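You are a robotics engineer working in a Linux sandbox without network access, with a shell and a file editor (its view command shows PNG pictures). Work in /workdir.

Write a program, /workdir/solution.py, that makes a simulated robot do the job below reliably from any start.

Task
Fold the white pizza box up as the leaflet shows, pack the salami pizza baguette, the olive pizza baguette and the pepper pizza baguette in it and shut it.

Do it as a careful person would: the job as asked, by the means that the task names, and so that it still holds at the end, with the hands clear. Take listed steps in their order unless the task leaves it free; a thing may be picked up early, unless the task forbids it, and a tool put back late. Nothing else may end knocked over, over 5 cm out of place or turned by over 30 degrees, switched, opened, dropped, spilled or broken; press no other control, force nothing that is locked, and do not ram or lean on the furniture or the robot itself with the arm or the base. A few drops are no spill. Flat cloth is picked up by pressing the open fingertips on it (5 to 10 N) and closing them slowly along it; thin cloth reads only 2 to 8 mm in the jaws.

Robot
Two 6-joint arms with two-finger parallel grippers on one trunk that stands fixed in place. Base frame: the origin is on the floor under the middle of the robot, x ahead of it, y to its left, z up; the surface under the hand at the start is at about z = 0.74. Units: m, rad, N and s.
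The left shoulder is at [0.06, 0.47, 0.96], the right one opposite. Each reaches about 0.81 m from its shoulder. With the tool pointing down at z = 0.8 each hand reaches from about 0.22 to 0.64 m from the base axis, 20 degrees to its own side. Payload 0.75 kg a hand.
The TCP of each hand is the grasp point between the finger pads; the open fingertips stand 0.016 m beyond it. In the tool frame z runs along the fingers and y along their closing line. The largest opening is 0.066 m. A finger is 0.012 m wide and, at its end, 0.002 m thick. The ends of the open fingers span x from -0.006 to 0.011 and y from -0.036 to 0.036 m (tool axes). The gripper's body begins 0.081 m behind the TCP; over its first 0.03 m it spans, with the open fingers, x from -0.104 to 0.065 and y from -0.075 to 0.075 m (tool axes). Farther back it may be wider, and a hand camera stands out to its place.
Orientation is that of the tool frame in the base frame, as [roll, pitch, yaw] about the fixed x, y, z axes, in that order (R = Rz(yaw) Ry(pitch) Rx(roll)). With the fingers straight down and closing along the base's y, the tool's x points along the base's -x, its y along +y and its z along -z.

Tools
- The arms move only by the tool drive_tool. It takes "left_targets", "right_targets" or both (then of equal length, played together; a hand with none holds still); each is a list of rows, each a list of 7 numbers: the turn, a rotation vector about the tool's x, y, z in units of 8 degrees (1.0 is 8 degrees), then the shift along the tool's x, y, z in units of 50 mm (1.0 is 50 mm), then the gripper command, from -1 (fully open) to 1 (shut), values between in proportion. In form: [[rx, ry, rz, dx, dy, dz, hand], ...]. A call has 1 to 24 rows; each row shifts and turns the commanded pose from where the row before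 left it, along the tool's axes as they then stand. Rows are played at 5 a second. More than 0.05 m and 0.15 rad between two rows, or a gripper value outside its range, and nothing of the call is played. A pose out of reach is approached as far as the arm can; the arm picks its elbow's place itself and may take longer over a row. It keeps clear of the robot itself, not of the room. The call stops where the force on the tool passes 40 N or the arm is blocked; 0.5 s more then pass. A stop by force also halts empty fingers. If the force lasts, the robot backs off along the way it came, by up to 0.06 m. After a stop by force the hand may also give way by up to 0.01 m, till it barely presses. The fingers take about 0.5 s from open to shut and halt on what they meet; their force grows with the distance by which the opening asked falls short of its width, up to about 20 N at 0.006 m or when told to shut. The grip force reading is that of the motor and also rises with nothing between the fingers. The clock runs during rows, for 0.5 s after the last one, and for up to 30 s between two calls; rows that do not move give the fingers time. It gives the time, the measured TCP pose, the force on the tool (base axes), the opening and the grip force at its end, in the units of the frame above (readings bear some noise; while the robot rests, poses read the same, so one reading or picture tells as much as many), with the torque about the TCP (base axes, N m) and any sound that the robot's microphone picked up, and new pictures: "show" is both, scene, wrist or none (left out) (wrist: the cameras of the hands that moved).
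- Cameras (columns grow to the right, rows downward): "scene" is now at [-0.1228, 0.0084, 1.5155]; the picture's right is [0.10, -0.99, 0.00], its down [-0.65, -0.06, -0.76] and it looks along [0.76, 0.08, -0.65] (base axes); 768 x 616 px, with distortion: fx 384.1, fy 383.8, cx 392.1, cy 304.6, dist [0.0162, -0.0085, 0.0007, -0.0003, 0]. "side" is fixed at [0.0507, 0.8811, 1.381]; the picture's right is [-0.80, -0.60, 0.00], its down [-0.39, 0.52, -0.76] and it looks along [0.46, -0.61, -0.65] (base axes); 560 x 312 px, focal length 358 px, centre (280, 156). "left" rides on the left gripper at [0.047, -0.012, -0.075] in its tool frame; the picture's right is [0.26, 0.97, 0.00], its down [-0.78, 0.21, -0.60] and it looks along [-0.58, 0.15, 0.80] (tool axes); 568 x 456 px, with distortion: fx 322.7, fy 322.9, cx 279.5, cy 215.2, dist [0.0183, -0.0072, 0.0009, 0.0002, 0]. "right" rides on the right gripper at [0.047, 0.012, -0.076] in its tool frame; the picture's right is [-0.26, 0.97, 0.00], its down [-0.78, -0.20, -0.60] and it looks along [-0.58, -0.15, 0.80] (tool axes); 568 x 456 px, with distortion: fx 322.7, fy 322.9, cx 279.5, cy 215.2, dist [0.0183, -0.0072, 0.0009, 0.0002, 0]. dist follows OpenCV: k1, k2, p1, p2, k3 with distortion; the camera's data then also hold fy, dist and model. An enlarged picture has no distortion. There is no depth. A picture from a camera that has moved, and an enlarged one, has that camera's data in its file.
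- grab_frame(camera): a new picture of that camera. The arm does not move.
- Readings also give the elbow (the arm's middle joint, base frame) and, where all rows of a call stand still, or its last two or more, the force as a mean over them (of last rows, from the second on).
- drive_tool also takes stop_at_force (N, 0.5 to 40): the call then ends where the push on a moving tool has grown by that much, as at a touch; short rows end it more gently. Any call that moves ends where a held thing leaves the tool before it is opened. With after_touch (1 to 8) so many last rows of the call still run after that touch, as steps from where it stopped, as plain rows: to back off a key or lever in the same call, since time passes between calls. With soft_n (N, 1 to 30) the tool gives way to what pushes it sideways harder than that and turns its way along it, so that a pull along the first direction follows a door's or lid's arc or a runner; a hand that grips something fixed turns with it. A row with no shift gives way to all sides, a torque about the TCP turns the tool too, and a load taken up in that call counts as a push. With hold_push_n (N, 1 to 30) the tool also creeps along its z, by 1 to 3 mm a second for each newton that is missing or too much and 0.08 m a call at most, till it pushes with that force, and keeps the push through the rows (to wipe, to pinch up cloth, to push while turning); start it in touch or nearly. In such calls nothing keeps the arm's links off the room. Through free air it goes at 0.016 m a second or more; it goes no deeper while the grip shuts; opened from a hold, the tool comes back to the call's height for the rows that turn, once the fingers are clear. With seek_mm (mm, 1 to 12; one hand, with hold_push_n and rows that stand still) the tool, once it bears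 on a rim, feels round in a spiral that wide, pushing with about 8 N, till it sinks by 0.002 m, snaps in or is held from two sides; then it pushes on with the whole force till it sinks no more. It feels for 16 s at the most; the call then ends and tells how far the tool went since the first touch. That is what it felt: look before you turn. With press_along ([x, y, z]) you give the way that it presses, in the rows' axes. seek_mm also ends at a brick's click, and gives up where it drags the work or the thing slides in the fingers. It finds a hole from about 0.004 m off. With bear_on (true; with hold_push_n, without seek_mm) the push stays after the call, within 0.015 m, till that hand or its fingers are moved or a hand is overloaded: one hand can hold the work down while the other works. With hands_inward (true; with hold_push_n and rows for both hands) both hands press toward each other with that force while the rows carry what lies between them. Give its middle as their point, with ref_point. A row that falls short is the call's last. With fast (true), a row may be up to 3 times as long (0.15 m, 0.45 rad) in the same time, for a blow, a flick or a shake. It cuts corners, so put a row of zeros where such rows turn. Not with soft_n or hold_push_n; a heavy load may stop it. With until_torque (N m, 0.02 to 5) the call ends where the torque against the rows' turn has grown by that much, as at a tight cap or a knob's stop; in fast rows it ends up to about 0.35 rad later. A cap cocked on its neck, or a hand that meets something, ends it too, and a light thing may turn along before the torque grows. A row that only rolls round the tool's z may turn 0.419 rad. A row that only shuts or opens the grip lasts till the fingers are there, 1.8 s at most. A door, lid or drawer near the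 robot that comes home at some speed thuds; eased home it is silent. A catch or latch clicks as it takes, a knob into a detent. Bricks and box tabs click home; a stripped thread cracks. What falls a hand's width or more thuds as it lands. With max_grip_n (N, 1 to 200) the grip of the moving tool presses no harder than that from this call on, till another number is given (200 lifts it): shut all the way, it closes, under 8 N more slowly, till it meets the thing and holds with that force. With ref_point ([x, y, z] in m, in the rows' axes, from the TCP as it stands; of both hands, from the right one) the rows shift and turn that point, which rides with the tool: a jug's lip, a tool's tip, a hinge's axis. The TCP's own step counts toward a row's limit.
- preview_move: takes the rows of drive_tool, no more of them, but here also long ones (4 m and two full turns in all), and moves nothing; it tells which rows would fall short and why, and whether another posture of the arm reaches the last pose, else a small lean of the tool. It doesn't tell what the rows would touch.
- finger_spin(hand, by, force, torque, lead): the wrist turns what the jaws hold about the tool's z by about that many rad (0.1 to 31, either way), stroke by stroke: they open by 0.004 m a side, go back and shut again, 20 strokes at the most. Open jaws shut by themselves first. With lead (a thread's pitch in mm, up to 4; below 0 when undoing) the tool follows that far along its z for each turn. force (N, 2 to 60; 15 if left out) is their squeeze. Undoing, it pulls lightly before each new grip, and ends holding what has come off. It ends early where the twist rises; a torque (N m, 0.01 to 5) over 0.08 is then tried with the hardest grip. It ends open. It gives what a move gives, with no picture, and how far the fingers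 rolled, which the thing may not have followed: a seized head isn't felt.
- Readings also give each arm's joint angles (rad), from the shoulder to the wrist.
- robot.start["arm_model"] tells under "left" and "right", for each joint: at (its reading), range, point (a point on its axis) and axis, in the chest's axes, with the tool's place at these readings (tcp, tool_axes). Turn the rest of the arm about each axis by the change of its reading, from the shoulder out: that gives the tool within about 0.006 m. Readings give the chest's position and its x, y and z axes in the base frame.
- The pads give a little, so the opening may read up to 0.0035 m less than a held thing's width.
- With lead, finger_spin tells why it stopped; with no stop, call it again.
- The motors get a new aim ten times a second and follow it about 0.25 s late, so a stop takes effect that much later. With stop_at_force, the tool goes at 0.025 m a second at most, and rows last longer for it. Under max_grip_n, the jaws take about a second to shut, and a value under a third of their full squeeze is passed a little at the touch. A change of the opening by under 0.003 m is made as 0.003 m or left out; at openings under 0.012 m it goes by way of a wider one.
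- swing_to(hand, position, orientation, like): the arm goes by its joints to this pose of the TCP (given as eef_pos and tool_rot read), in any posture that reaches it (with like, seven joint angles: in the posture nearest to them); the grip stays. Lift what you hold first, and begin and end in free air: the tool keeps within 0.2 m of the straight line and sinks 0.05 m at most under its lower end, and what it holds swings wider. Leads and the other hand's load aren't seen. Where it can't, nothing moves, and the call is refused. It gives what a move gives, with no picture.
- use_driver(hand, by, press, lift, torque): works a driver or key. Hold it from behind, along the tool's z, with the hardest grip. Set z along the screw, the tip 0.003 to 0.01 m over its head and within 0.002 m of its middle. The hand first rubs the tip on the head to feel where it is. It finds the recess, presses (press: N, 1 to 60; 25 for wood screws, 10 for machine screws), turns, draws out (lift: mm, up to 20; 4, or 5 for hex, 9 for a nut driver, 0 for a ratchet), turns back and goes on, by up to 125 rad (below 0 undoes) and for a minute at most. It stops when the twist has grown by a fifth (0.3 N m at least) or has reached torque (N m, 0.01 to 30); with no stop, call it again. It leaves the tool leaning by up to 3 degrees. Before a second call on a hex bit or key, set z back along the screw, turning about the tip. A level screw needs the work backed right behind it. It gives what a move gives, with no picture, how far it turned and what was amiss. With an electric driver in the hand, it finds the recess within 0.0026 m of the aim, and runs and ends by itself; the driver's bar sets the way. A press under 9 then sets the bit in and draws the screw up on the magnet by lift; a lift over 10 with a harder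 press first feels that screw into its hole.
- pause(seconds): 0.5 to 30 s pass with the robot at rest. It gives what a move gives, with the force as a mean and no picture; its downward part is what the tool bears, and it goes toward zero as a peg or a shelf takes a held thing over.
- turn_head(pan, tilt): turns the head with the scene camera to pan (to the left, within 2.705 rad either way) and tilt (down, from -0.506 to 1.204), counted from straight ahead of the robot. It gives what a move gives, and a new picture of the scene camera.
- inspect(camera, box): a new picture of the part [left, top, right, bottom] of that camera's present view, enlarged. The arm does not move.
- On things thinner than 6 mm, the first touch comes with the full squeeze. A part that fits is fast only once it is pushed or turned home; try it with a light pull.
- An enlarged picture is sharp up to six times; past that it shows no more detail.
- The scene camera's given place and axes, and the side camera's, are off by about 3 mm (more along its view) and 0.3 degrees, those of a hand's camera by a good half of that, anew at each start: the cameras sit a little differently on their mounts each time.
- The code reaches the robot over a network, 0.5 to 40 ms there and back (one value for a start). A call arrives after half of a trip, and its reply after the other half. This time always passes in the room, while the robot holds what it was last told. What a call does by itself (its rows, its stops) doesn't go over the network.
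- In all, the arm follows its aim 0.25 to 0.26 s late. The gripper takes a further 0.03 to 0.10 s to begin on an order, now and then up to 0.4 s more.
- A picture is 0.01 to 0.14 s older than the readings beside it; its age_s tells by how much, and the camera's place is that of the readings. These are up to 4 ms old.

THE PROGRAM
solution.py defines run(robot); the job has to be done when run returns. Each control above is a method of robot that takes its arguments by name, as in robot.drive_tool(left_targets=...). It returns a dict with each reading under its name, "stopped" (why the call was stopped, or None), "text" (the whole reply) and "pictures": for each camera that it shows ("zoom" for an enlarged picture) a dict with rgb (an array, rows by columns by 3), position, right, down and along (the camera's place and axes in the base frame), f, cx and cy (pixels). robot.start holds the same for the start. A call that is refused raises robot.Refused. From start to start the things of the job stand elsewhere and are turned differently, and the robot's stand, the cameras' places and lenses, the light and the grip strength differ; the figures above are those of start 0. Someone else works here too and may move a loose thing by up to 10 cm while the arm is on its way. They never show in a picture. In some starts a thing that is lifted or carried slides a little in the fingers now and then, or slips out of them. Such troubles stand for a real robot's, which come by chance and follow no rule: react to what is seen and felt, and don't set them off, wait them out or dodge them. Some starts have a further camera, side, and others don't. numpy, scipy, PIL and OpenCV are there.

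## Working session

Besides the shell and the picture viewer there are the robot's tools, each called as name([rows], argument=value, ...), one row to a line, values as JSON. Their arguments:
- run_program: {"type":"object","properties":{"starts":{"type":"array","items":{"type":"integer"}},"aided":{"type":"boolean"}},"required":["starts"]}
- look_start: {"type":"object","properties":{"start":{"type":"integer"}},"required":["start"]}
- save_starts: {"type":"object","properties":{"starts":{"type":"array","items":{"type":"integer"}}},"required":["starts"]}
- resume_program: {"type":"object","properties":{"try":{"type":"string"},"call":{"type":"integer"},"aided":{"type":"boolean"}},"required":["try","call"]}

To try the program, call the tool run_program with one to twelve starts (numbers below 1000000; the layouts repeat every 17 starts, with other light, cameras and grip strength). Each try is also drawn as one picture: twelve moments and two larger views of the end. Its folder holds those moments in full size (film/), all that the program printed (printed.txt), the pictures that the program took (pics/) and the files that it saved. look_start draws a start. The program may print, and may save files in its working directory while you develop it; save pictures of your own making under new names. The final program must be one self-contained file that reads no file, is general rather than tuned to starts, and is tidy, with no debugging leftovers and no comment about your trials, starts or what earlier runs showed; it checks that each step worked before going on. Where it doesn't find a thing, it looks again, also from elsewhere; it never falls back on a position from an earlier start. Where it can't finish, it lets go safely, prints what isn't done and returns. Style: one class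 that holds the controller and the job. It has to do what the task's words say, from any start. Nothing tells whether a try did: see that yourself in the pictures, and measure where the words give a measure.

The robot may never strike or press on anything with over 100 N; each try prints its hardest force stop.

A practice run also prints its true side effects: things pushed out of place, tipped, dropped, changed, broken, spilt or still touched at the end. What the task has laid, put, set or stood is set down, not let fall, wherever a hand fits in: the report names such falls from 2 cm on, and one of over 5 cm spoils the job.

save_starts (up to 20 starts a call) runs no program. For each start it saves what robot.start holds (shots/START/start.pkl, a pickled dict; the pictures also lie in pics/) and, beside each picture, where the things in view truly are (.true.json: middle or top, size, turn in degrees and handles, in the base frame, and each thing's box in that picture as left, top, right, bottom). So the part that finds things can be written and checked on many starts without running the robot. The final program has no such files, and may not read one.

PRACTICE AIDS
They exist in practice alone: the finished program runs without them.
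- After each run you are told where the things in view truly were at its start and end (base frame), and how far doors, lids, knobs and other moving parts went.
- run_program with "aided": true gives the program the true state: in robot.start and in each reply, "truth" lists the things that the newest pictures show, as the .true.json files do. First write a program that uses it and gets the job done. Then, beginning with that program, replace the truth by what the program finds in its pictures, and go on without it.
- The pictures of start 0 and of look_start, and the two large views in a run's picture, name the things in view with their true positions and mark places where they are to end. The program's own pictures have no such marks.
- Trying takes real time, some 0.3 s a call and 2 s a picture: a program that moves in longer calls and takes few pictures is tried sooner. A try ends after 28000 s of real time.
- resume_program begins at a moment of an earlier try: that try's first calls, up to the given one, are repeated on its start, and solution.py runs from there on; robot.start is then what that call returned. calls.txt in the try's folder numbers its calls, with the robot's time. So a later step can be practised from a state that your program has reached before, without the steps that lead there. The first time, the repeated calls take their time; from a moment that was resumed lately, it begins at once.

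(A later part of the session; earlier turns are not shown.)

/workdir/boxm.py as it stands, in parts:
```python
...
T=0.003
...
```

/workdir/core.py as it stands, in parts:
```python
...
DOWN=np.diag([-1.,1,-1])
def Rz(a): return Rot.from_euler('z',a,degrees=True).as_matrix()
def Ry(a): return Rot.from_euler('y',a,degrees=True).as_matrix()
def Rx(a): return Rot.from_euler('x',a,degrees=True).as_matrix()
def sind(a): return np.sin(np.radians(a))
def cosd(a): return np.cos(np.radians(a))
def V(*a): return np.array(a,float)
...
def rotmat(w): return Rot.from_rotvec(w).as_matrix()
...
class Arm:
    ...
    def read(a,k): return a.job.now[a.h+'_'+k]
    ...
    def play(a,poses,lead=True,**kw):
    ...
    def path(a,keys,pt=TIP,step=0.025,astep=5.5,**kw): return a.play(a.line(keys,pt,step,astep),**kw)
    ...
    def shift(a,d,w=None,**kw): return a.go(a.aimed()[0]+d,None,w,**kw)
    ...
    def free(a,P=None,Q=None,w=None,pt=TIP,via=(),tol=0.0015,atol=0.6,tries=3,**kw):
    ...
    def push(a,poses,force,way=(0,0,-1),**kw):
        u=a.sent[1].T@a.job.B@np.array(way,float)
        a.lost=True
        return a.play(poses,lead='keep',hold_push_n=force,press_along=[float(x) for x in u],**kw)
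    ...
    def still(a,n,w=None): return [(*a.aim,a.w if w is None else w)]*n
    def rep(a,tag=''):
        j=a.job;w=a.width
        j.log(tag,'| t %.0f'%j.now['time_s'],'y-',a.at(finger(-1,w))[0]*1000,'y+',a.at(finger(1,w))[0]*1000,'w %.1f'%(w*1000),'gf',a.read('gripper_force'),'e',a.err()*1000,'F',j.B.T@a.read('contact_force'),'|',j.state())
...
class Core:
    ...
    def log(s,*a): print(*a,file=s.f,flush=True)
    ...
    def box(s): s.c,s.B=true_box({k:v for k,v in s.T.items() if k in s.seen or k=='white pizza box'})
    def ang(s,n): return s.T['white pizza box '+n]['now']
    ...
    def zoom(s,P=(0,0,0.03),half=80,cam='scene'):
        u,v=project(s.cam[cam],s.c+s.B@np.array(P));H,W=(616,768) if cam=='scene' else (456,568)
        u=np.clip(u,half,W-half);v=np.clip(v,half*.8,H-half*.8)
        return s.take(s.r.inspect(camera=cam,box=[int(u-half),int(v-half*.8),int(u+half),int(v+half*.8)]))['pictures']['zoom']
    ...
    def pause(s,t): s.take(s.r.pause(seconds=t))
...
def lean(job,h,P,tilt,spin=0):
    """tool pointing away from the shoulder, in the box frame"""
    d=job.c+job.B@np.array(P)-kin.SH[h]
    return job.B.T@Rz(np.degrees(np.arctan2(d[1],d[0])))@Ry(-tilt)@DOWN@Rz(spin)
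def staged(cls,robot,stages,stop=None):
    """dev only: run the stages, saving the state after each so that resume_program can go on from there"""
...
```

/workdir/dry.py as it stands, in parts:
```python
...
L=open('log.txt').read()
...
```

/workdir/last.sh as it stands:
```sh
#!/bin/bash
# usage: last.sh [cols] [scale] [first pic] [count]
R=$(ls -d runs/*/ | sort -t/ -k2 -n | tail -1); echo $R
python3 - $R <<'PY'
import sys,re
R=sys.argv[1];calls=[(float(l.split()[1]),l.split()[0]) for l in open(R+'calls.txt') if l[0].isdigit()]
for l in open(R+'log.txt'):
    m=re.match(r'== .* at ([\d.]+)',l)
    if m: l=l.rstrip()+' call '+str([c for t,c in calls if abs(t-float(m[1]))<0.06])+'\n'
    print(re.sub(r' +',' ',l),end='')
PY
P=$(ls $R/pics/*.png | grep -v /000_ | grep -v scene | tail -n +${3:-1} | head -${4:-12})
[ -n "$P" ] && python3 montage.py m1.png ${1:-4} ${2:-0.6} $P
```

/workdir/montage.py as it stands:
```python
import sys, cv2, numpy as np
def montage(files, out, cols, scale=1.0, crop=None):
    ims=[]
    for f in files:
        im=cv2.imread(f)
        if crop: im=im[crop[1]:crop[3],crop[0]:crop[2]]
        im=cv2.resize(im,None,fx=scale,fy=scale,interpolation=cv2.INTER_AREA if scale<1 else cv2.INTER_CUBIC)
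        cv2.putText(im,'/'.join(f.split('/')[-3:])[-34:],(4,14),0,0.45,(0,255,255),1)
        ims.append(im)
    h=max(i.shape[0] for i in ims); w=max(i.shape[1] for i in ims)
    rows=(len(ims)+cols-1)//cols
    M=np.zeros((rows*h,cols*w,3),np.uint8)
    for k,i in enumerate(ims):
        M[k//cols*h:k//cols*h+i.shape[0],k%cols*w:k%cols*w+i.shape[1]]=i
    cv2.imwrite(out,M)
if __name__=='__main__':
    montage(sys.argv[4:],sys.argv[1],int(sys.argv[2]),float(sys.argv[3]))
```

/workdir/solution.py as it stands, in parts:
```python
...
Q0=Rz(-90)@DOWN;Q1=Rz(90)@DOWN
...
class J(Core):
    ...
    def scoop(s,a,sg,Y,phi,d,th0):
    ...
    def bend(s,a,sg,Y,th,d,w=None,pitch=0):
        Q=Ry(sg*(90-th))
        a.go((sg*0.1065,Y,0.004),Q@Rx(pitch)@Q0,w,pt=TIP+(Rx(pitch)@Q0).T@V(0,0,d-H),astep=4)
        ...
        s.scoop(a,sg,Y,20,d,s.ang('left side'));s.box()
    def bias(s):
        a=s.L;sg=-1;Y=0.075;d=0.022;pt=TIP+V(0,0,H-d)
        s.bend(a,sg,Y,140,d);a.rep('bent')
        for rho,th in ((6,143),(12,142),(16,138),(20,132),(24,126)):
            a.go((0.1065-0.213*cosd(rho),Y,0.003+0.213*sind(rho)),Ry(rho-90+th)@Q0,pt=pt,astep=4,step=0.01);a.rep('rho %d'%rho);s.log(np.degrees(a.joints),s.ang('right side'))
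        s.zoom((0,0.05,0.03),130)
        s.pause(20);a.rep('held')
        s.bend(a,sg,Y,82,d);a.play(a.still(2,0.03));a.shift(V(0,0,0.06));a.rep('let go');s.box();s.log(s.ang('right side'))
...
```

View /workdir/start0/pics/000_scene.png

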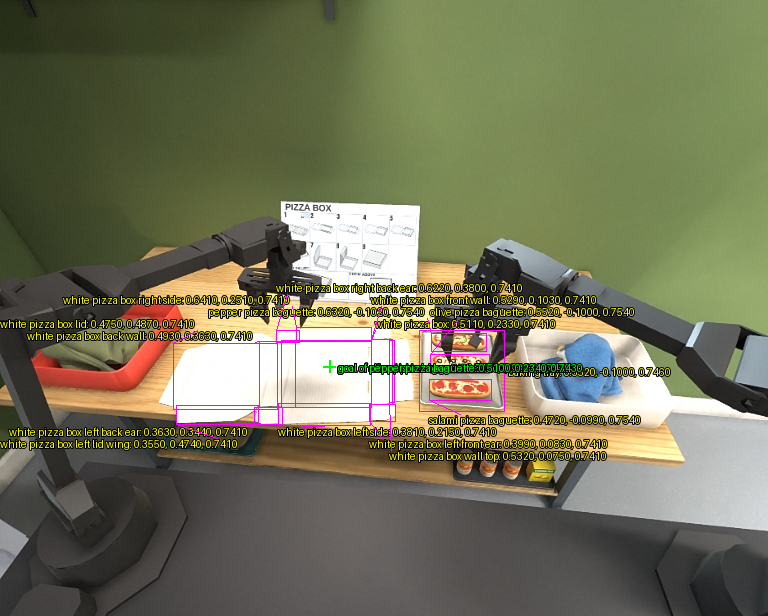

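```bash
cd /workdir; sed -n '/def near/,$p' runs/030_start2/solution.py; cat runs/030_start2/log.txt | cut -c1-220; ls runs/029_start2/*.pkl runs/031_start2/*.pkl; sed -n '/def near/,$p' runs/029_start2/solution.py | head -20; python3 - <<'E'
import pickle,glob
d,l,r,done=pickle.load(open(glob.glob('runs/031_start2/state_46*')[0],'rb'))
print(done)
for k in ['white pizza box','white pizza box right front ear','white pizza box inner wall','white pizza box lid']: print(d['T'][k])
E
```

```text
    def near(s):
        a=s.L;sg=-1;Y=0.0;d=0.022
        s.lift(a,sg,Y,20,62)
        s.scoop(a,sg,Y,20,d,s.ang('left side'));s.box()
        s.bend(a,sg,Y,144,d);a.rep('bent');s.pause(20);s.bend(a,sg,Y,82,d);a.play(a.still(2,0.03));a.shift(V(0,0,0.06));a.rep('let go');s.box()
        a.free((0.1,0.05,0.14),Q0,0.06)
    def hold(s):
        b=s.R;th=s.ang('left side');tilt=55
        def pose(th): Q=Ry(th-90);return V(-0.1065,-0.092,0.0015)+Q@V(0,0,0.018),Q@Rx(tilt)@Q1
        P,Q=pose(th)
        b.free(P+V(0,-0.01,0.05),Q,0.04,via=[(P+V(0,-0.12,0.12),Q,0.04)]);s.log(np.degrees(b.joints))
        b.free(P,Q,0.04);b.rep('around')
        b.play(b.still(1,0.025)+b.still(1,0.013)+b.still(3,0));b.rep('pinched')
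        for k in (8,16,24):
            b.go(*pose(th-k),astep=3);b.rep('tip');s.log(np.degrees(b.joints))
        s.zoom((0,0.0,0.03),130)
def run(robot): staged(J,robot,['begin','near','hold'])
resume (0.029999999999996696, '/workdir/runs/029_start2/state_84.3_0.5617_-0.2528.pkl')
[ 61.7  56.   62.7  65.   18.  -85.8]
around | t 93 y- [-88.  -92.1  22.9] y+ [-128.6  -92.1   17.1] w 41.0 gf 0.0 e [ 0.7 -0.1  0.7] F [-3.7 -8.4  6.9] | box -0 -0 1 y-2 t0 LS 82 RS 1 LF -1 LB -1
pinched | t 95 y- [-106.6  -91.3   21.3] y+ [-108.8  -91.2   21. ] w 2.2 gf 22.9 e [1.3 0.7 1.8] F [-3.3 -7.4  5.9] | box -3 3 2 y-1 t0 LS 75 RS 1 LF -1 LB -1
tip | t 96 y- [-107.9  -92.3   19.6] y+ [-109.9  -92.3   19. ] w 2.1 gf 22.8 e [ 2.6 -0.3  0.5] F [ 5.1  8.1 -8.7] | box -4 4 2 y0 t0 LS 68 RS 1 LF -1 LB -1
[  63.9   63.2   59.5   81.1   10.4 -106.9]
tip | t 97 y- [-110.2  -93.4   18. ] y+ [-112.2  -93.4   17.1] w 2.2 gf 22.7 e [ 2.6 -1.4 -0.4] F [ 2.1  6.  -9.1] | box -5 4 2 y0 t0 LS 60 RS 1 LF -1 LB -1
[  65.7   62.5   62.3  116.8    5.3 -148.9]
ABORT out of reach right [332.7 183.6 767.2] [ 66.5  62.6  63.2 147.4   5.9 179.1]
runs/029_start2/state_18.4_0.3605_-0.2517.pkl
runs/029_start2/state_84.3_0.5617_-0.2528.pkl
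runs/031_start2/state_16.4_0.3542_-0.2514.pkl
runs/031_start2/state_46.6_0.3287_-0.2525.pkl
runs/031_start2/state_51.5_0.4356_-0.2524.pkl
runs/031_start2/state_57.1_0.4277_-0.2525.pkl
runs/031_start2/state_63.6_0.4462_-0.2525.pkl
    def near(s):
        a=s.L;sg=-1;Y=0.0;d=0.022
        s.lift(a,sg,Y,20,62)
        s.scoop(a,sg,Y,20,d,s.ang('left side'));s.box()
        s.bend(a,sg,Y,144,d);a.rep('bent');s.pause(20);s.bend(a,sg,Y,82,d);a.play(a.still(2,0.03));a.shift(V(0,0,0.06));a.rep('let go');s.box()
        a.free((0.1,0.05,0.14),Q0,0.06)
    def hold(s):
        b=s.R;th=s.ang('left side');tilt=55
        def pose(th): Q=Ry(th-90);return V(-0.1065,-0.07,0.0015)+Q@V(0,0,0.018),Q@Rx(tilt)@Q1
        P,Q=pose(th)
        b.free(P+V(0,-0.01,0.05),Q,0.04,via=[(P+V(0,-0.12,0.12),Q,0.04)]);s.log(np.degrees(b.joints))
        b.free(P,Q,0.04);b.rep('around')
        b.play(b.still(1,0.025)+b.still(1,0.013)+b.still(3,0));b.rep('pinched')
        for k in (8,16,24):
            b.go(*pose(th-k),astep=3);b.rep('tip');s.log(np.degrees(b.joints))
        s.zoom((0,0.0,0.03),130)
def run(robot): staged(J,robot,['begin','near','hold'])
['begin', 'near']
{'name': 'white pizza box', 'centre': [0.446, 0.275, 0.742], 'size': [0.213, 0.213, 0.003], 'yaw': -5.0, 'tilt': 0, 'foot_top_z': [0.74, 0.744]}
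{'name': 'white pizza box right front ear', 'centre': [0.561, 0.144, 0.742], 'handles': [[0.556, 0.121, 0.742]], 'moves': 'turns', 'axis': [-1.0, 0.04, 0.0], 'pivot': [0.562, 0.173, 0.742], 'now': -0.0, 'shut_open': [90.0, 0.0]}
{'name': 'white pizza box inner wall', 'centre': [0.428, 0.09, 0.742], 'handles': [[0.427, 0.073, 0.742]], 'moves': 'turns', 'axis': [-1.0, 0.1, 0.0], 'pivot': [0.431, 0.114, 0.742], 'now': -0.0, 'shut_open': [90.0, 0.0]}
{'name': 'white pizza box lid', 'centre': [0.471, 0.531, 0.742], 'moves': 'turns', 'axis': [1.0, -0.1, 0.0], 'pivot': [0.461, 0.43, 0.742], 'now': -0.0, 'shut_open': [90.0, 0.0]}
```

```bash
cd /workdir; python3 - <<'E'
s=open('solution.py').read()
i=s.index('    def bias(s)')
s=s[:i]+'''    def hold(s):
        b=s.R;th=s.ang('left side');s.th=th;s.tilt=45
        P,Q=s.earpose(0,th)
        b.free(P+V(0,-0.02,0.05),Q,0.04,via=[(P+V(0,-0.10,0.12),Q,0.04)]);s.log(np.degrees(b.joints))
        b.free(P,Q,0.04);b.rep('around')
        a=s.L;a.free((0.118,0.02,0.009),DOWN,0.0,via=[((0.118,0.02,0.06),DOWN,0)]);a.push(a.still(5),12,bear_on=True);a.rep('pressed')
        b.play(b.still(1,0.025)+b.still(1,0.013)+b.still(3,0));b.rep('pinched')
    def earpose(s,rho,th):
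        Q=Ry(th-90);return V(0.1065-0.213*cosd(rho),-0.125,0.0015+0.213*sind(rho))+Q@V(0,0,0.018),Q@Rx(s.tilt)@Q1
    def tip(s):
        b=s.R
        for r0 in (0,10,20,30,40):
            b.path([(*s.earpose(r,s.th+0.6*r),None) for r in (r0+2.5,r0+5,r0+7.5,r0+10)]);b.rep('rho %d'%(r0+10));s.L.rep('   L')
        s.zoom((0,0.0,0.06),150)
        b.path([(*s.earpose(r,s.th+0.6*r),None) for r in np.arange(47.5,14,-2.5)]);b.rep('down')
        s.L.shift(V(0,0,0.05));s.L.rep('off')
        b.path([(*s.earpose(r,s.th+0.6*r),None) for r in np.arange(12.5,-1,-2.5)]);b.rep('down')
        s.zoom((0,0.0,0.06),150)
def run(robot): staged(J,robot,['begin','near','hold','tip'])
'''
open('solution.py','w').write(s)
E
python3 dry.py 029:84.3
```

```text
ABORT out of reach right [396.  149.9 900.9] None
['hold']
right [ 44.  -6.  27.  -1.  19. -74.] [ 62.  64. 104.  48.  84.  40.]
left [ 16.  38.  60.  -0.  66. -70.] [18. 53. 65. -0. 77. 17.]
```

```bash
cd /workdir; for c in "55 0.6" "55 0.3" "52 0.3" "60 0.5"; do set -- $c; sed -i "s/s.tilt=[0-9]*/s.tilt=$1/; s/s.th+0\.[0-9]\*r/s.th+$2*r/g" solution.py; echo $c; python3 dry.py 029:84.3; done
```

```text
55 0.6
ABORT out of reach right [423.3 146.7 925.5] [ 48.7  69.6  15.9  49.3  62.1 -39.1]
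['hold']
right [  44.   -6.   29.   -1.   16. -118.] [ 61.  63. 110.  93.  83.  40.]
left [ 16.  38.  60.  -0.  66. -70.] [18. 53. 65. -0. 77. 17.]
55 0.3
['hold', 'tip']
right [  44.   -6.   36.   -1.   16. -118.] [ 61.  58. 110.  93.  83.  40.]
left [ 16.  38.  60.  -0.  66. -70.] [18. 53. 65. -0. 77. 17.]
52 0.3
['hold', 'tip']
right [  44.   -6.   28.   -1.   16. -105.] [ 61.  61. 108.  79.  84.  40.]
left [ 16.  38.  60.  -0.  66. -70.] [18. 53. 65. -0. 77. 17.]
60 0.5
['hold', 'tip']
right [  44.   -6.   35.   -1.   14. -135.] [ 60.  61. 113. 112.  83.  40.]
left [ 16.  38.  60.  -0.  66. -70.] [18. 53. 65. -0. 77. 17.]
```

```bash
cd /workdir; sed -i "s/s.tilt=[0-9]*/s.tilt=52/; s/s.th+0\.[0-9]\*r/s.th+0.3*r/g" solution.py
```

```text
(no output)
```

resume_program(try="029_start2", call=38, aided=true)

```text
start 2: the program ran to its end; ended at 117 s after 20 calls; force stops 0; side effects: pizza carton left front ear is still touched; picture: runs/039_start2/film.png
truly, at the start (base frame, m): white pizza box middle [0.461, 0.281, 0.741], turned -3.0 degrees; salami pizza baguette middle [0.536, -0.107, 0.754], turned 87.0 degrees; white pizza box inside top [0.461, 0.283, 0.743], turned -3.0 degrees; olive pizza baguette middle [0.456, -0.097, 0.754], turned 85.0 degrees; pepper pizza baguette middle [0.377, -0.086, 0.754], turned 83.0 degrees; white pizza box left side middle [0.33, 0.287, 0.741], turned to 0.0 degrees (shut 90.0, open 0.0); white pizza box front wall middle [0.455, 0.15, 0.741], turned to -0.0 degrees (shut 90.0, open 0.0); white pizza box left front ear middle [0.324, 0.155, 0.741], turned to -0.0 degrees (shut 90.0, open 0.0); white pizza box wall top middle [0.454, 0.122, 0.741], turned to -0.0 degrees (shut 90.0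, open 0.0); white pizza box left back ear middle [0.336, 0.418, 0.741], turned to 0.0 degrees (shut 90.0, open 0.0); white pizza box back wall middle [0.467, 0.412, 0.741], turned to 0.0 degrees (shut 90.0, open 0.0); baking tray middle [0.456, -0.097, 0.746], turned 85.0 degrees; white pizza box inner wall middle [0.453, 0.095, 0.741], turned to 0.0 degrees (shut 90.0, open 0.0); white pizza box right side middle [0.592, 0.275, 0.741], turned to 0.0 degrees (shut 90.0, open 0.0); white pizza box right front ear middle [0.586, 0.143, 0.741], turned to -0.0 degrees (shut 90.0, open 0.0); white pizza box right back ear middle [0.598, 0.406, 0.741], turned to 0.0 degrees (shut 90.0, open 0.0)
truly, at the end (base frame, m): white pizza box middle [0.454, 0.281, 0.742], turned -2.0 degrees; salami pizza baguette middle [0.536, -0.107, 0.754], turned 87.0 degrees; white pizza box inside top [0.454, 0.283, 0.744], turned -2.0 degrees; olive pizza baguette middle [0.456, -0.097, 0.754], turned 85.0 degrees; pepper pizza baguette middle [0.377, -0.086, 0.754], turned 83.0 degrees; white pizza box left front ear middle [0.339, 0.152, 0.766], turned to 4.0 degrees (shut 90.0, open 0.0); white pizza box right side middle [0.585, 0.276, 0.748], turned to 13.8 degrees (shut 90.0, open 0.0); white pizza box right back ear middle [0.589, 0.407, 0.749], turned to 0.5 degrees (shut 90.0, open 0.0); white pizza box front wall middle [0.45, 0.15, 0.742], turned to 0.6 degrees (shut 90.0, open 0.0); white pizza box wall top middle [0.449, 0.122, 0.742], turned to -0.0 degrees (shut 90.0, open 0.0); white pizza box inner wall middle [0.448, 0.094, 0.742], turned to -0.0 degrees (shut 90.0, open 0.0); white pizza box left side middle [0.342, 0.285, 0.766], turned to 75.5 degrees (shut 90.0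, open 0.0); white pizza box right front ear middle [0.58, 0.144, 0.747], turned to 0.3 degrees (shut 90.0, open 0.0); white pizza box back wall middle [0.459, 0.412, 0.743], turned to -0.6 degrees (shut 90.0, open 0.0); white pizza box right lid wing middle [0.585, 0.537, 0.743], turned to 1.4 degrees (shut 90.0, open 0.0); box leaflet middle [0.83, 0.234, 0.873], turned -88.0 degrees
truly, parts that move: white pizza box left side turns from 90 (shut) to 0 (open) degrees: 0 at the start, 0 to 82 on the way, 75.5 at the end; white pizza box front wall turns from 90 (shut) to 0 (open) degrees: -0 at the start, -0 to 0.6 on the way, 0.6 at the end; white pizza box left front ear turns from 90 (shut) to 0 (open) degrees: -0 at the start, -1.1 to 4 on the way, 4 at the end; white pizza box wall top turns from 90 (shut) to 0 (open) degrees: -0 at the start, -0 to -0 on the way, -0 at the end; white pizza box left back ear turns from 90 (shut) to 0 (open) degrees: 0 at the start, -1.1 to 0 on the way, -1.1 at the end; white pizza box back wall turns from 90 (shut) to 0 (open) degrees: 0 at the start, -0.6 to 14.1 on the way, -0.6 at the end; white pizza box inner wall turns from 90 (shut) to 0 (open) degrees: 0 at the start, 0 to 0 on the way, -0 at the end; white pizza box right side turns from 90 (shut) to 0 (open) degrees: 0 at the start, 0 to 42.8 on the way, 13.8 at the end
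```

```bash
cd /workdir; ./last.sh 2 0.8
```

```text
runs/039_start2/
resume (0.029999999999996696, '/workdir/runs/029_start2/state_84.3_0.5617_-0.2528.pkl')
[ 60.2 48.8 75.6 72.6 17.2 -95.4]
around | t 93 y- [ -88.2 -124.4 22.5] y+ [-128.7 -124.1 16.6] w 41.0 gf 0.1 e [0.5 0.7 0.2] F [-4.6 -9.3 6.1] | box -0 -0 1 y-2 t0 LS 82 RS 1 LF -1 LB -1
pressed | t 101 y- [125.3 18.2 3.2] y+ [125.3 18.2 3.2] w 0.0 gf 18.2 e [ 7.3 -1.8 -5.8] F [-8.1 2.1 3.1] | box 1 -0 1 y-2 t0 LS 82 LF -1
pinched | t 104 y- [-104. -122.9 21.7] y+ [-106.1 -122.8 21.4] w 2.1 gf 22.9 e [3.9 2.1 2.2] F [2.3 2.7 2.7] | box 3 -1 1 y-2 t0 LS 74 LF 3
== hold done at 103.6 call ['48']
rho 10 | t 105 y- [ -97.5 -127.8 50.8] y+ [ -99.5 -127.8 50.6] w 2.0 gf 23.2 e [ 6.3 -2.8 -5.7] F [ 3.6 5.9 -7.7] | box 5 -4 16 y-1 t8 LS 70 RS 8 LF 2 BW 2 RW 1
 L | t 105 y- [128.4 16.2 3.1] y+ [128.4 16.2 3.1] w 0.0 gf 17.8 e [10.4 -3.7 -5.9] F [-13.1 2.7 14.1] | box 5 -4 16 y-1 t8 LS 70 RS 8 LF 2 BW 2 RW 1
rho 20 | t 107 y- [ -88.4 -129. 82.6] y+ [ -90.4 -128.9 82.5] w 2.0 gf 22.7 e [ 4.9 -4. -9.8] F [ 3.1 3. -9.9] | box 9 -5 32 y-1 t16 LS 65 RS 16 LF 2 BW 5 RW 2
 L | t 107 y- [128.9 16.1 3.2] y+ [128.9 16.1 3.2] w 0.0 gf 17.7 e [10.9 -3.9 -5.8] F [-4.9 0.8 14.6] | box 9 -5 32 y-1 t16 LS 65 RS 16 LF 2 BW 5 RW 2
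rho 30 | t 108 y- [ -75.8 -129.4 111.2] y+ [ -77.8 -129.4 111.3] w 2.0 gf 23.0 e [ 0.9 -4.4 -14.7] F [-5.8 -8.6 -3.2] | box 15 -6 46 y-1 t24 LS 61 RS 24 LF 2 BW 7 RW 2
 L | t 108 y- [129.2 15.9 3.4] y+ [129.2 15.9 3.4] w 0.0 gf 18.0 e [11.2 -4.1 -5.6] F [-5.8 1.1 14.5] | box 15 -6 46 y-1 t24 LS 61 RS 24 LF 2 BW 7 RW 2
rho 40 | t 109 y- [ -53.4 -128.7 148.3] y+ [ -55.4 -128.6 148.4] w 2.0 gf 22.9 e [ 1. -3.6 -8. ] F [-10.9 -15. -2. ] | box 25 -5 65 y-1 t36 LS 53 RS 35 LF 2 BW 11 RW 3
 L | t 109 y- [129.5 15.9 3.6] y+ [129.5 15.9 3.6] w 0.0 gf 18.2 e [11.5 -4.1 -5.4] F [-10.6 2.6 15.8] | box 25 -5 65 y-1 t36 LS 53 RS 35 LF 2 BW 11 RW 3
rho 50 | t 111 y- [ -30.1 -126. 174.5] y+ [ -32.2 -125.9 174.8] w 2.1 gf 22.9 e [-2.9 -0.9 -7.9] F [-12.6 -15.8 -0.3] | box 37 -4 78 y-1 t45 LS 48 RS 43 LF 3 BW 14 RW 5
 L | t 111 y- [130.2 16.7 3.8] y+ [130.2 16.7 3.8] w 0.0 gf 18.1 e [12.2 -3.3 -5.2] F [-5.5 0.4 14.4] | box 37 -4 78 y-1 t45 LS 48 RS 43 LF 3 BW 14 RW 5
down | t 114 y- [ -88.8 -129.1 73.5] y+ [ -90.8 -129.1 73.3] w 2.0 gf 22.4 e [10.5 -4.1 -1.2] F [5.3 1.2 2.5] | box 10 -5 27 y-1 t14 LS 65 RS 14 LF 1 BW 3 RW 3
off | t 115 y- [121.5 20.1 19. ] y+ [121.5 20.1 19. ] w 0.0 gf 18.0 e [ 3.4 0.1 -40. ] F [14.3 -4.1 -4.2] | box 2 -2 30 y-2 t12 LS 67 RS 14 LF 4 FW 1 RW 2
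down | t 117 y- [-107. -124.4 21.9] y+ [-109. -124.4 21.6] w 2.0 gf 22.5 e [1. 0.6 2.4] F [-4.1 -7.6 7.4] | box -2 -2 2 y-2 t0 LS 76 RS 14 LF 4 FW 1 BW -1 RW 1
== tip done at 116.7 call ['57', '58']
```

```bash
cd /workdir
python3 - <<'E'
s=open('solution.py').read()
i=s.index('    def tip(s)')
s=s[:i]+'''    def tip(s):
        b=s.R;arc=lambda r0,r1:[(*s.earpose(r,s.th+0.3*r),None) for r in np.linspace(r0,r1,int(abs(r1-r0)/2.5)+1)[1:]]
        b.path(arc(0,52));b.rep('up')
        b.path(arc(52,27));b.rep('down')
        s.L.shift(V(0.02,0,0.06));s.L.rep('off')
        b.path(arc(27,0));b.rep('down');s.box()
    def far(s):
        a=s.L;sg=1;Y=0.03;d=0.014
        a.free((0.13,Y,0.08),Q0,0.05)
        s.scoop(a,sg,Y,0,d,s.ang('right side'));s.zoom((0.1,0.0,0.03),100)
        s.bend(a,sg,Y,144,d);a.rep('bent');s.zoom((0,0.0,0.03),130);s.pause(20);s.bend(a,sg,Y,82,d);a.play(a.still(2,0.03));a.shift(V(0,0,0.06));a.rep('let go');s.box()
def run(robot): staged(J,robot,['begin','near','hold','tip','far'])
'''
open('solution.py','w').write(s)
E
python3 dry.py 039:103.6
```

```text
['tip', 'far']
right [ 50.  52.  20.  39.  16. -99.] [ 61.  65.  67.  77.  59. -43.]
left [  17.   32.   47. -139.   14.  -75.] [ 27.  60. 120.   2.  90.  71.]
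```

resume_program(try="039_start2", call=48, aided=true)

```text
start 2: the program ran to its end; ended at 158 s after 19 calls; force stops 0; side effects: pizza carton left front ear is still touched; picture: runs/040_start2/film.png
truly, at the start (base frame, m): white pizza box middle [0.461, 0.281, 0.741], turned -3.0 degrees; salami pizza baguette middle [0.536, -0.107, 0.754], turned 87.0 degrees; white pizza box inside top [0.461, 0.283, 0.743], turned -3.0 degrees; olive pizza baguette middle [0.456, -0.097, 0.754], turned 85.0 degrees; pepper pizza baguette middle [0.377, -0.086, 0.754], turned 83.0 degrees; white pizza box left side middle [0.33, 0.287, 0.741], turned to 0.0 degrees (shut 90.0, open 0.0); white pizza box front wall middle [0.455, 0.15, 0.741], turned to -0.0 degrees (shut 90.0, open 0.0); white pizza box left front ear middle [0.324, 0.155, 0.741], turned to -0.0 degrees (shut 90.0, open 0.0); white pizza box wall top middle [0.454, 0.122, 0.741], turned to -0.0 degrees (shut 90.0, open 0.0); white pizza box left back ear middle [0.336, 0.418, 0.741], turned to 0.0 degrees (shut 90.0, open 0.0); white pizza box back wall middle [0.467, 0.412, 0.741], turned to 0.0 degrees (shut 90.0, open 0.0); baking tray middle [0.456, -0.097, 0.746], turned 85.0 degrees; white pizza box inner wall middle [0.453, 0.095, 0.741], turned to 0.0 degrees (shut 90.0, open 0.0); white pizza box right side middle [0.592, 0.275, 0.741], turned to 0.0 degrees (shut 90.0, open 0.0); white pizza box right front ear middle [0.586, 0.143, 0.741], turned to -0.0 degrees (shut 90.0, open 0.0); white pizza box right back ear middle [0.598, 0.406, 0.741], turned to 0.0 degrees (shut 90.0, open 0.0)
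truly, at the end (base frame, m): white pizza box middle [0.459, 0.281, 0.742], turned -3.0 degrees; salami pizza baguette middle [0.536, -0.107, 0.754], turned 87.0 degrees; white pizza box inside top [0.459, 0.283, 0.743], turned -3.0 degrees; olive pizza baguette middle [0.456, -0.097, 0.754], turned 85.0 degrees; pepper pizza baguette middle [0.377, -0.086, 0.754], turned 83.0 degrees; white pizza box left front ear middle [0.342, 0.154, 0.766], turned to 3.7 degrees (shut 90.0, open 0.0); white pizza box right side middle [0.568, 0.277, 0.766], turned to 83.2 degrees (shut 90.0, open 0.0); white pizza box front wall middle [0.453, 0.15, 0.742], turned to 0.1 degrees (shut 90.0, open 0.0); white pizza box wall top middle [0.452, 0.122, 0.742], turned to -0.0 degrees (shut 90.0, open 0.0); white pizza box inner wall middle [0.451, 0.095, 0.742], turned to -0.0 degrees (shut 90.0, open 0.0); white pizza box left side middle [0.346, 0.287, 0.765], turned to 75.0 degrees (shut 90.0, open 0.0); white pizza box right back ear middle [0.575, 0.407, 0.766], turned to -1.1 degrees (shut 90.0, open 0.0); white pizza box right front ear middle [0.563, 0.144, 0.766], turned to -1.1 degrees (shut 90.0, open 0.0); white pizza box back wall middle [0.465, 0.413, 0.742], turned to 0.0 degrees (shut 90.0, open 0.0); white pizza box right lid wing middle [0.592, 0.536, 0.742], turned to 1.4 degrees (shut 90.0, open 0.0); white pizza box left back ear middle [0.352, 0.417, 0.765], turned to -1.0 degrees (shut 90.0, open 0.0)
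truly, parts that move: white pizza box left side turns from 90 (shut) to 0 (open) degrees: 0 at the start, 0 to 82 on the way, 75 at the end; white pizza box front wall turns from 90 (shut) to 0 (open) degrees: -0 at the start, -0 to 0.6 on the way, 0.1 at the end; white pizza box left front ear turns from 90 (shut) to 0 (open) degrees: -0 at the start, -1.1 to 3.8 on the way, 3.7 at the end; white pizza box wall top turns from 90 (shut) to 0 (open) degrees: -0 at the start, -0 to -0 on the way, -0 at the end; white pizza box left back ear turns from 90 (shut) to 0 (open) degrees: 0 at the start, -1.1 to 0 on the way, -1 at the end; white pizza box back wall turns from 90 (shut) to 0 (open) degrees: 0 at the start, -0.9 to 14.7 on the way, 0 at the end; white pizza box inner wall turns from 90 (shut) to 0 (open) degrees: 0 at the start, 0 to 0 on the way, -0 at the end; white pizza box right side turns from 90 (shut) to 0 (open) degrees: 0 at the start, 0 to 139.7 on the way, 83.2 at the end
```

```bash
cd /workdir; ./last.sh 2 0.6
```

```text
runs/040_start2/
resume (0.05999999999999339, '/workdir/runs/039_start2/state_103.6_0.5875_0.1527.pkl')
up | t 108 y- [ -25.4 -125. 180. ] y+ [ -27.4 -125. 180.3] w 2.1 gf 23.4 e [-4.2 -0. -7. ] F [-13.9 -16.2 -0.6] | box 39 -4 81 y-1 t47 LS 47 RS 44 LF 3 BW 15 RW 5
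down | t 111 y- [ -76.2 -128. 107.2] y+ [ -78.2 -128. 107.2] w 2.0 gf 23.4 e [ 6.1 -3. -9. ] F [12.6 17.1 -6.9] | box 16 -4 44 y-1 t23 LS 60 RS 23 LF 2 BW 6 RW 4
off | t 112 y- [135.2 20.4 23.9] y+ [135.2 20.4 23.9] w 0.0 gf 18.3 e [ -2.8 0.4 -45.1] F [-16.5 4.3 1.7] | box 15 -3 51 y-2 t21 LS 63 RS 18 LF 3 RW 2
down | t 114 y- [-105.4 -124.4 21.9] y+ [-107.4 -124.4 21.6] w 2.0 gf 23.1 e [2.6 0.6 2.4] F [-2.5 -8.6 6.8] | box -1 -1 3 y-2 t1 LS 76 RS 18 LF 4 FW 1 BW -1 RW 1
== tip done at 114.3 call ['52']
beside | t 124 y- [110.9 29.8 4.5] y+ [161.4 29.4 4.7] w 50.5 gf 0.9 e [-0.5 -0.4 1.9] F [ 1.4 -0.7 7.6] | box -0 2 1 y-2 t0 LS 76 RS 16 LF 3 FW 1 RW 1
pinched | t 128 y- [108.7 34.5 43. ] y+ [111.9 34.5 43. ] w 3.2 gf 22.9 e [5.3 4.5 6. ] F [16.5 0. -0.1] | box -5 4 1 y-1 t0 LS 76 RS 77 LF 3 LB -1 FW 1 RW 1
bent | t 131 y- [86.2 28. 39. ] y+ [88.5 28.1 42.4] w 4.1 gf 22.8 e [ 9.6 -1.9 15.8] F [-1. 0.4 16.3] | box 1 1 1 y-2 t0 LS 75 RS 122 LF 4 LB -1 FW 1 RW 1
let go | t 158 y- [ 94.8 29.6 102.1] y+ [124.5 29.5 98. ] w 30.0 gf 0.0 e [-1.8 -0.4 0.9] F [-2.7 0.4 -5.9] | box 4 -0 2 y-3 t0 LS 75 RS 83 LF 4 RF -1 LB -1 RB -1 RW 1
== far done at 158.3 call ['67']
```

```bash
cd /workdir
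python3 - <<'E'
from PIL import Image
import glob
f=sorted(glob.glob('/workdir/runs/040_start2/film/*.png'));print(f)
E
```

```text
['/workdir/runs/040_start2/film/00_84s.png', '/workdir/runs/040_start2/film/01_90s.png', '/workdir/runs/040_start2/film/02_90s.png', '/workdir/runs/040_start2/film/03_98s.png', '/workdir/runs/040_start2/film/04_104s.png', '/workdir/runs/040_start2/film/05_111s.png', '/workdir/runs/040_start2/film/06_111s.png', '/workdir/runs/040_start2/film/07_119s.png', '/workdir/runs/040_start2/film/08_127s.png', '/workdir/runs/040_start2/film/09_151s.png', '/workdir/runs/040_start2/film/10_151s.png', '/workdir/runs/040_start2/film/11_158s.png']
```

View /workdir/m1.png

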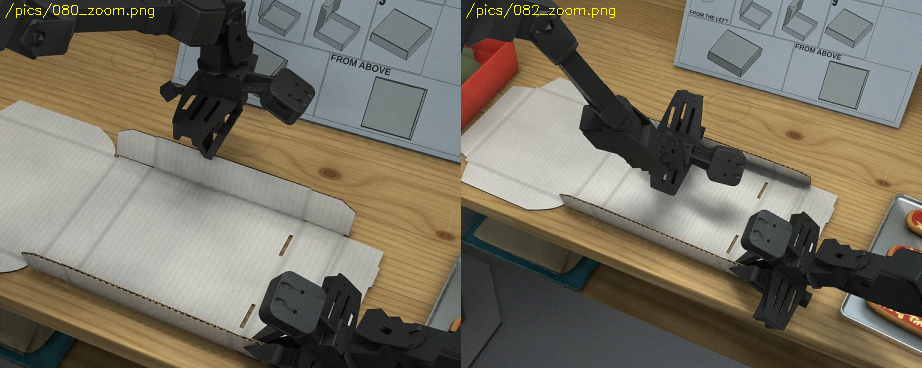

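```bash
cd /workdir; python3 - <<'E'
s=open('solution.py').read()
i=s.index('def run(robot)')
s=s[:i]+'''    def again(s):
        a=s.L;b=s.R;sg=-1;Y=0.03;d=0.022
        b.play(b.still(2,0.03));b.shift(V(0,-0.03,0.06));b.free((-0.05,-0.28,0.12),lean(s,'right',(0,-0.2,0),38),0.0);s.box()
        s.pinch(a,sg,Y,d)
        s.bend(a,sg,Y,144,d);a.rep('bent');s.pause(30);s.bend(a,sg,Y,84,d);a.play(a.still(2,0.03));a.shift(V(0,0,0.06));a.rep('let go');s.box()
    def pinch(s,a,sg,Y,d):
        th=s.ang('left side' if sg<0 else 'right side');W=Ry(sg*(90-th));P=V(sg*0.1065,Y,0.0015)+W@V(0,0,H-d)
        a.free(P+W@V(0,0,0.04),W@Q0,0.03,via=[(P+V(0,0,0.07),W@Q0,0.03)]);a.free(P,W@Q0,0.03)
        a.play(a.still(1,0.02)+a.still(1,0.013)+a.still(3,0));a.rep('pinched')
    def anchor(s,X):
        b=s.R;P=V(X,-0.195,0.003);Q=lean(s,'right',P,38)
        b.free(P+V(0,0,0.007),Q,0.0,via=[(P+V(0,0,0.04),Q,0)]);b.push(b.still(5),8,bear_on=True);b.rep('anchor')
    def ear(s,sg,end,pitch):
        a=s.L;k=sg*end;r=0.046;h=0.027
        def pose(al,th,up=0):
            W=Ry(sg*(90-th))@Rz(k*al);return V(sg*0.1065,end*0.1033,0.0015)+W@V(0,end*r,h+up),W@Rx(end*pitch)@(Q0 if k>0 else Q1)
        th=s.ang('left side' if sg<0 else 'right side');al=s.ang(('left' if sg<0 else 'right')+(' front' if end<0 else ' back')+' ear')
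        a.free(*pose(al,th,0.035),0.03,via=[(*pose(al,th,0.06),0.03)]);a.free(*pose(al,th),0.03)
        a.play(a.still(1,0.02)+a.still(1,0.013)+a.still(3,0));a.rep('pinched')
        a.path([(*pose(x,85),None) for x in np.arange(5,151,5)]);a.rep('spun');s.pause(20);a.rep('held')
        a.path([(*pose(x,85),None) for x in np.arange(145,79,-5)]);a.play(a.still(2,0.024));a.shift(V(0,0,0.05));a.rep('let go');s.box()
    def farears(s):
        s.anchor(-0.05);s.ear(1,1,0);s.ear(1,-1,0)
    def nearears(s):
        s.ear(-1,1,0);s.R.shift(V(0,0,0.03));s.anchor(0.01);s.ear(-1,-1,22);s.zoom((0,0,0.03),130)
def run(robot): staged(J,robot,['begin','near','hold','tip','far','again','farears','nearears'])
'''
open('solution.py','w').write(s)
E
python3 dry.py 040:158.3
```

```text
ABORT out of reach left [565.4 185.7 842.5] None
['again']
right [  55.   29.   67.   -0.   12. -100.] [61. 58. 94. 78. 21.  0.]
left [  5.   2.  28. -24.  19. -88.] [ 34.  63. 137.  14. 104.  91.]
```

```bash
cd /workdir; cat >> core.py <<'E'
def upright(job,h,P,Q,least=0):
    """Q (a vertical tool), leaned toward the shoulder no more than the reach asks"""
    d=job.c+job.B@np.array(P)-kin.SH[h];u=job.B.T@V(d[1],-d[0],0)/np.hypot(d[0],d[1]);r=np.hypot(d[0],d[1]);L=kin.L3+0.016
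    for t in np.arange(least,60,0.5):
        if np.hypot(r-L*sind(t),d[2]+L*cosd(t))<0.583: break
    return rotmat(u*np.radians(t))@Q
E
python3 - <<'E'
s=open('solution.py').read()
i=s.index('    def farears')
s=s[:i]+'''    def poke(s,sg,end,Q):
        a=s.L;k=sg*end;r=0.04;h=0.03;th=s.ang('left side' if sg<0 else 'right side')
        def pose(al,up=0,off=0.009):
            P=V(sg*0.1065,end*0.1033,0.0015)+Ry(sg*(90-th))@Rz(k*al)@V(sg*off,end*r,h);P[2]=h+up
            return P,upright(s,'left',P,Q)
        a.free(*pose(0,0.035,0.018),0,via=[(*pose(0,0.06,0.018),0)]);a.free(*pose(0,0,0.018),0);a.rep('beside')
        for x0 in (0,60,120):
            a.path([(*pose(x),None) for x in np.arange(x0+10,x0+61,10)]);a.rep('swept')
        s.pause(8);a.rep('held')
        a.path([(*pose(x),None) for x in np.arange(170,59,-10)]);a.shift(V(0,0,0.05));a.rep('let go');s.box()
    def backears(s):
        s.anchor(-0.05);s.ear(1,1,0);s.ear(-1,1,0)
    def frontears(s):
        s.poke(1,-1,Q1);s.R.shift(V(0,0,0.03));s.anchor(0.02);s.poke(-1,-1,Q1);s.zoom((0,0,0.03),130)
def run(robot): staged(J,robot,['begin','near','hold','tip','far','again','backears','frontears'])
'''
open('solution.py','w').write(s)
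E
python3 dry.py 040:158.3
```

```text
['again', 'backears', 'frontears']
right [  54.   29.   56.   -0.   12. -100.] [61. 61. 94. 78. 29.  0.]
left [  5.  -5.  42. -24.  12. -88.] [ 51.  61. 145.  14. 104. 139.]
```

resume_program(try="040_start2", call=67, aided=true)

```text
start 2: the program ran to its end; ended at 367 s after 81 calls; force stops 3, the hardest at 47 N; side effects: none; picture: runs/041_start2/film.png
truly, at the start (base frame, m): white pizza box middle [0.461, 0.281, 0.741], turned -3.0 degrees; salami pizza baguette middle [0.536, -0.107, 0.754], turned 87.0 degrees; white pizza box inside top [0.461, 0.283, 0.743], turned -3.0 degrees; olive pizza baguette middle [0.456, -0.097, 0.754], turned 85.0 degrees; pepper pizza baguette middle [0.377, -0.086, 0.754], turned 83.0 degrees; white pizza box left side middle [0.33, 0.287, 0.741], turned to 0.0 degrees (shut 90.0, open 0.0); white pizza box front wall middle [0.455, 0.15, 0.741], turned to -0.0 degrees (shut 90.0, open 0.0); white pizza box left front ear middle [0.324, 0.155, 0.741], turned to -0.0 degrees (shut 90.0, open 0.0); white pizza box wall top middle [0.454, 0.122, 0.741], turned to -0.0 degrees (shut 90.0, open 0.0); white pizza box left back ear middle [0.336, 0.418, 0.741], turned to 0.0 degrees (shut 90.0, open 0.0); white pizza box back wall middle [0.467, 0.412, 0.741], turned to 0.0 degrees (shut 90.0, open 0.0); baking tray middle [0.456, -0.097, 0.746], turned 85.0 degrees; white pizza box inner wall middle [0.453, 0.095, 0.741], turned to 0.0 degrees (shut 90.0, open 0.0); white pizza box right side middle [0.592, 0.275, 0.741], turned to 0.0 degrees (shut 90.0, open 0.0); white pizza box right front ear middle [0.586, 0.143, 0.741], turned to -0.0 degrees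 (shut 90.0, open 0.0); white pizza box right back ear middle [0.598, 0.406, 0.741], turned to 0.0 degrees (shut 90.0, open 0.0)
truly, at the end (base frame, m): white pizza box middle [0.461, 0.287, 0.742], turned 0.0 degrees; salami pizza baguette middle [0.536, -0.107, 0.754], turned 87.0 degrees; white pizza box inside top [0.461, 0.288, 0.743], turned 0.0 degrees; olive pizza baguette middle [0.456, -0.097, 0.754], turned 85.0 degrees; pepper pizza baguette middle [0.377, -0.086, 0.754], turned 83.0 degrees; white pizza box wall top middle [0.462, 0.128, 0.742], turned to -0.6 degrees (shut 90.0, open 0.0); white pizza box inner wall middle [0.462, 0.1, 0.742], turned to 0.7 degrees (shut 90.0, open 0.0); white pizza box front wall middle [0.462, 0.155, 0.742], turned to -0.1 degrees (shut 90.0, open 0.0); white pizza box left front ear middle [0.347, 0.153, 0.765], turned to -1.0 degrees (shut 90.0, open 0.0); white pizza box right front ear middle [0.549, 0.191, 0.774], turned to 102.4 degrees (shut 90.0, open 0.0); white pizza box left side middle [0.346, 0.286, 0.765], turned to 70.9 degrees (shut 90.0, open 0.0); white pizza box right side middle [0.576, 0.288, 0.765], turned to 70.5 degrees (shut 90.0, open 0.0); baking tray middle [0.456, -0.097, 0.746], turned 85.0 degrees; white pizza box left back ear middle [0.371, 0.394, 0.774], turned to 80.5 degrees (shut 90.0, open 0.0); white pizza box back wall middle [0.46, 0.418, 0.741], turned to 0.0 degrees (shut 90.0, open 0.0); white pizza box right back ear middle [0.549, 0.395, 0.774], turned to 80.3 degrees (shut 90.0, open 0.0)
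truly, parts that move: white pizza box left side turns from 90 (shut) to 0 (open) degrees: 0 at the start, 0 to 141.4 on the way, 70.9 at the end; white pizza box front wall turns from 90 (shut) to 0 (open) degrees: -0 at the start, -0.2 to 0.6 on the way, -0.1 at the end; white pizza box left front ear turns from 90 (shut) to 0 (open) degrees: -0 at the start, -11.5 to 3.8 on the way, -1 at the end; white pizza box wall top turns from 90 (shut) to 0 (open) degrees: -0 at the start, -0.7 to -0 on the way, -0.6 at the end; white pizza box left back ear turns from 90 (shut) to 0 (open) degrees: 0 at the start, -11.8 to 150 on the way, 80.5 at the end; white pizza box back wall turns from 90 (shut) to 0 (open) degrees: 0 at the start, -0.9 to 14.7 on the way, 0 at the end; white pizza box inner wall turns from 90 (shut) to 0 (open) degrees: 0 at the start, 0 to 1 on the way, 0.7 at the end; white pizza box right side turns from 90 (shut) to 0 (open) degrees: 0 at the start, 0 to 139.7 on the way, 70.5 at the end
```

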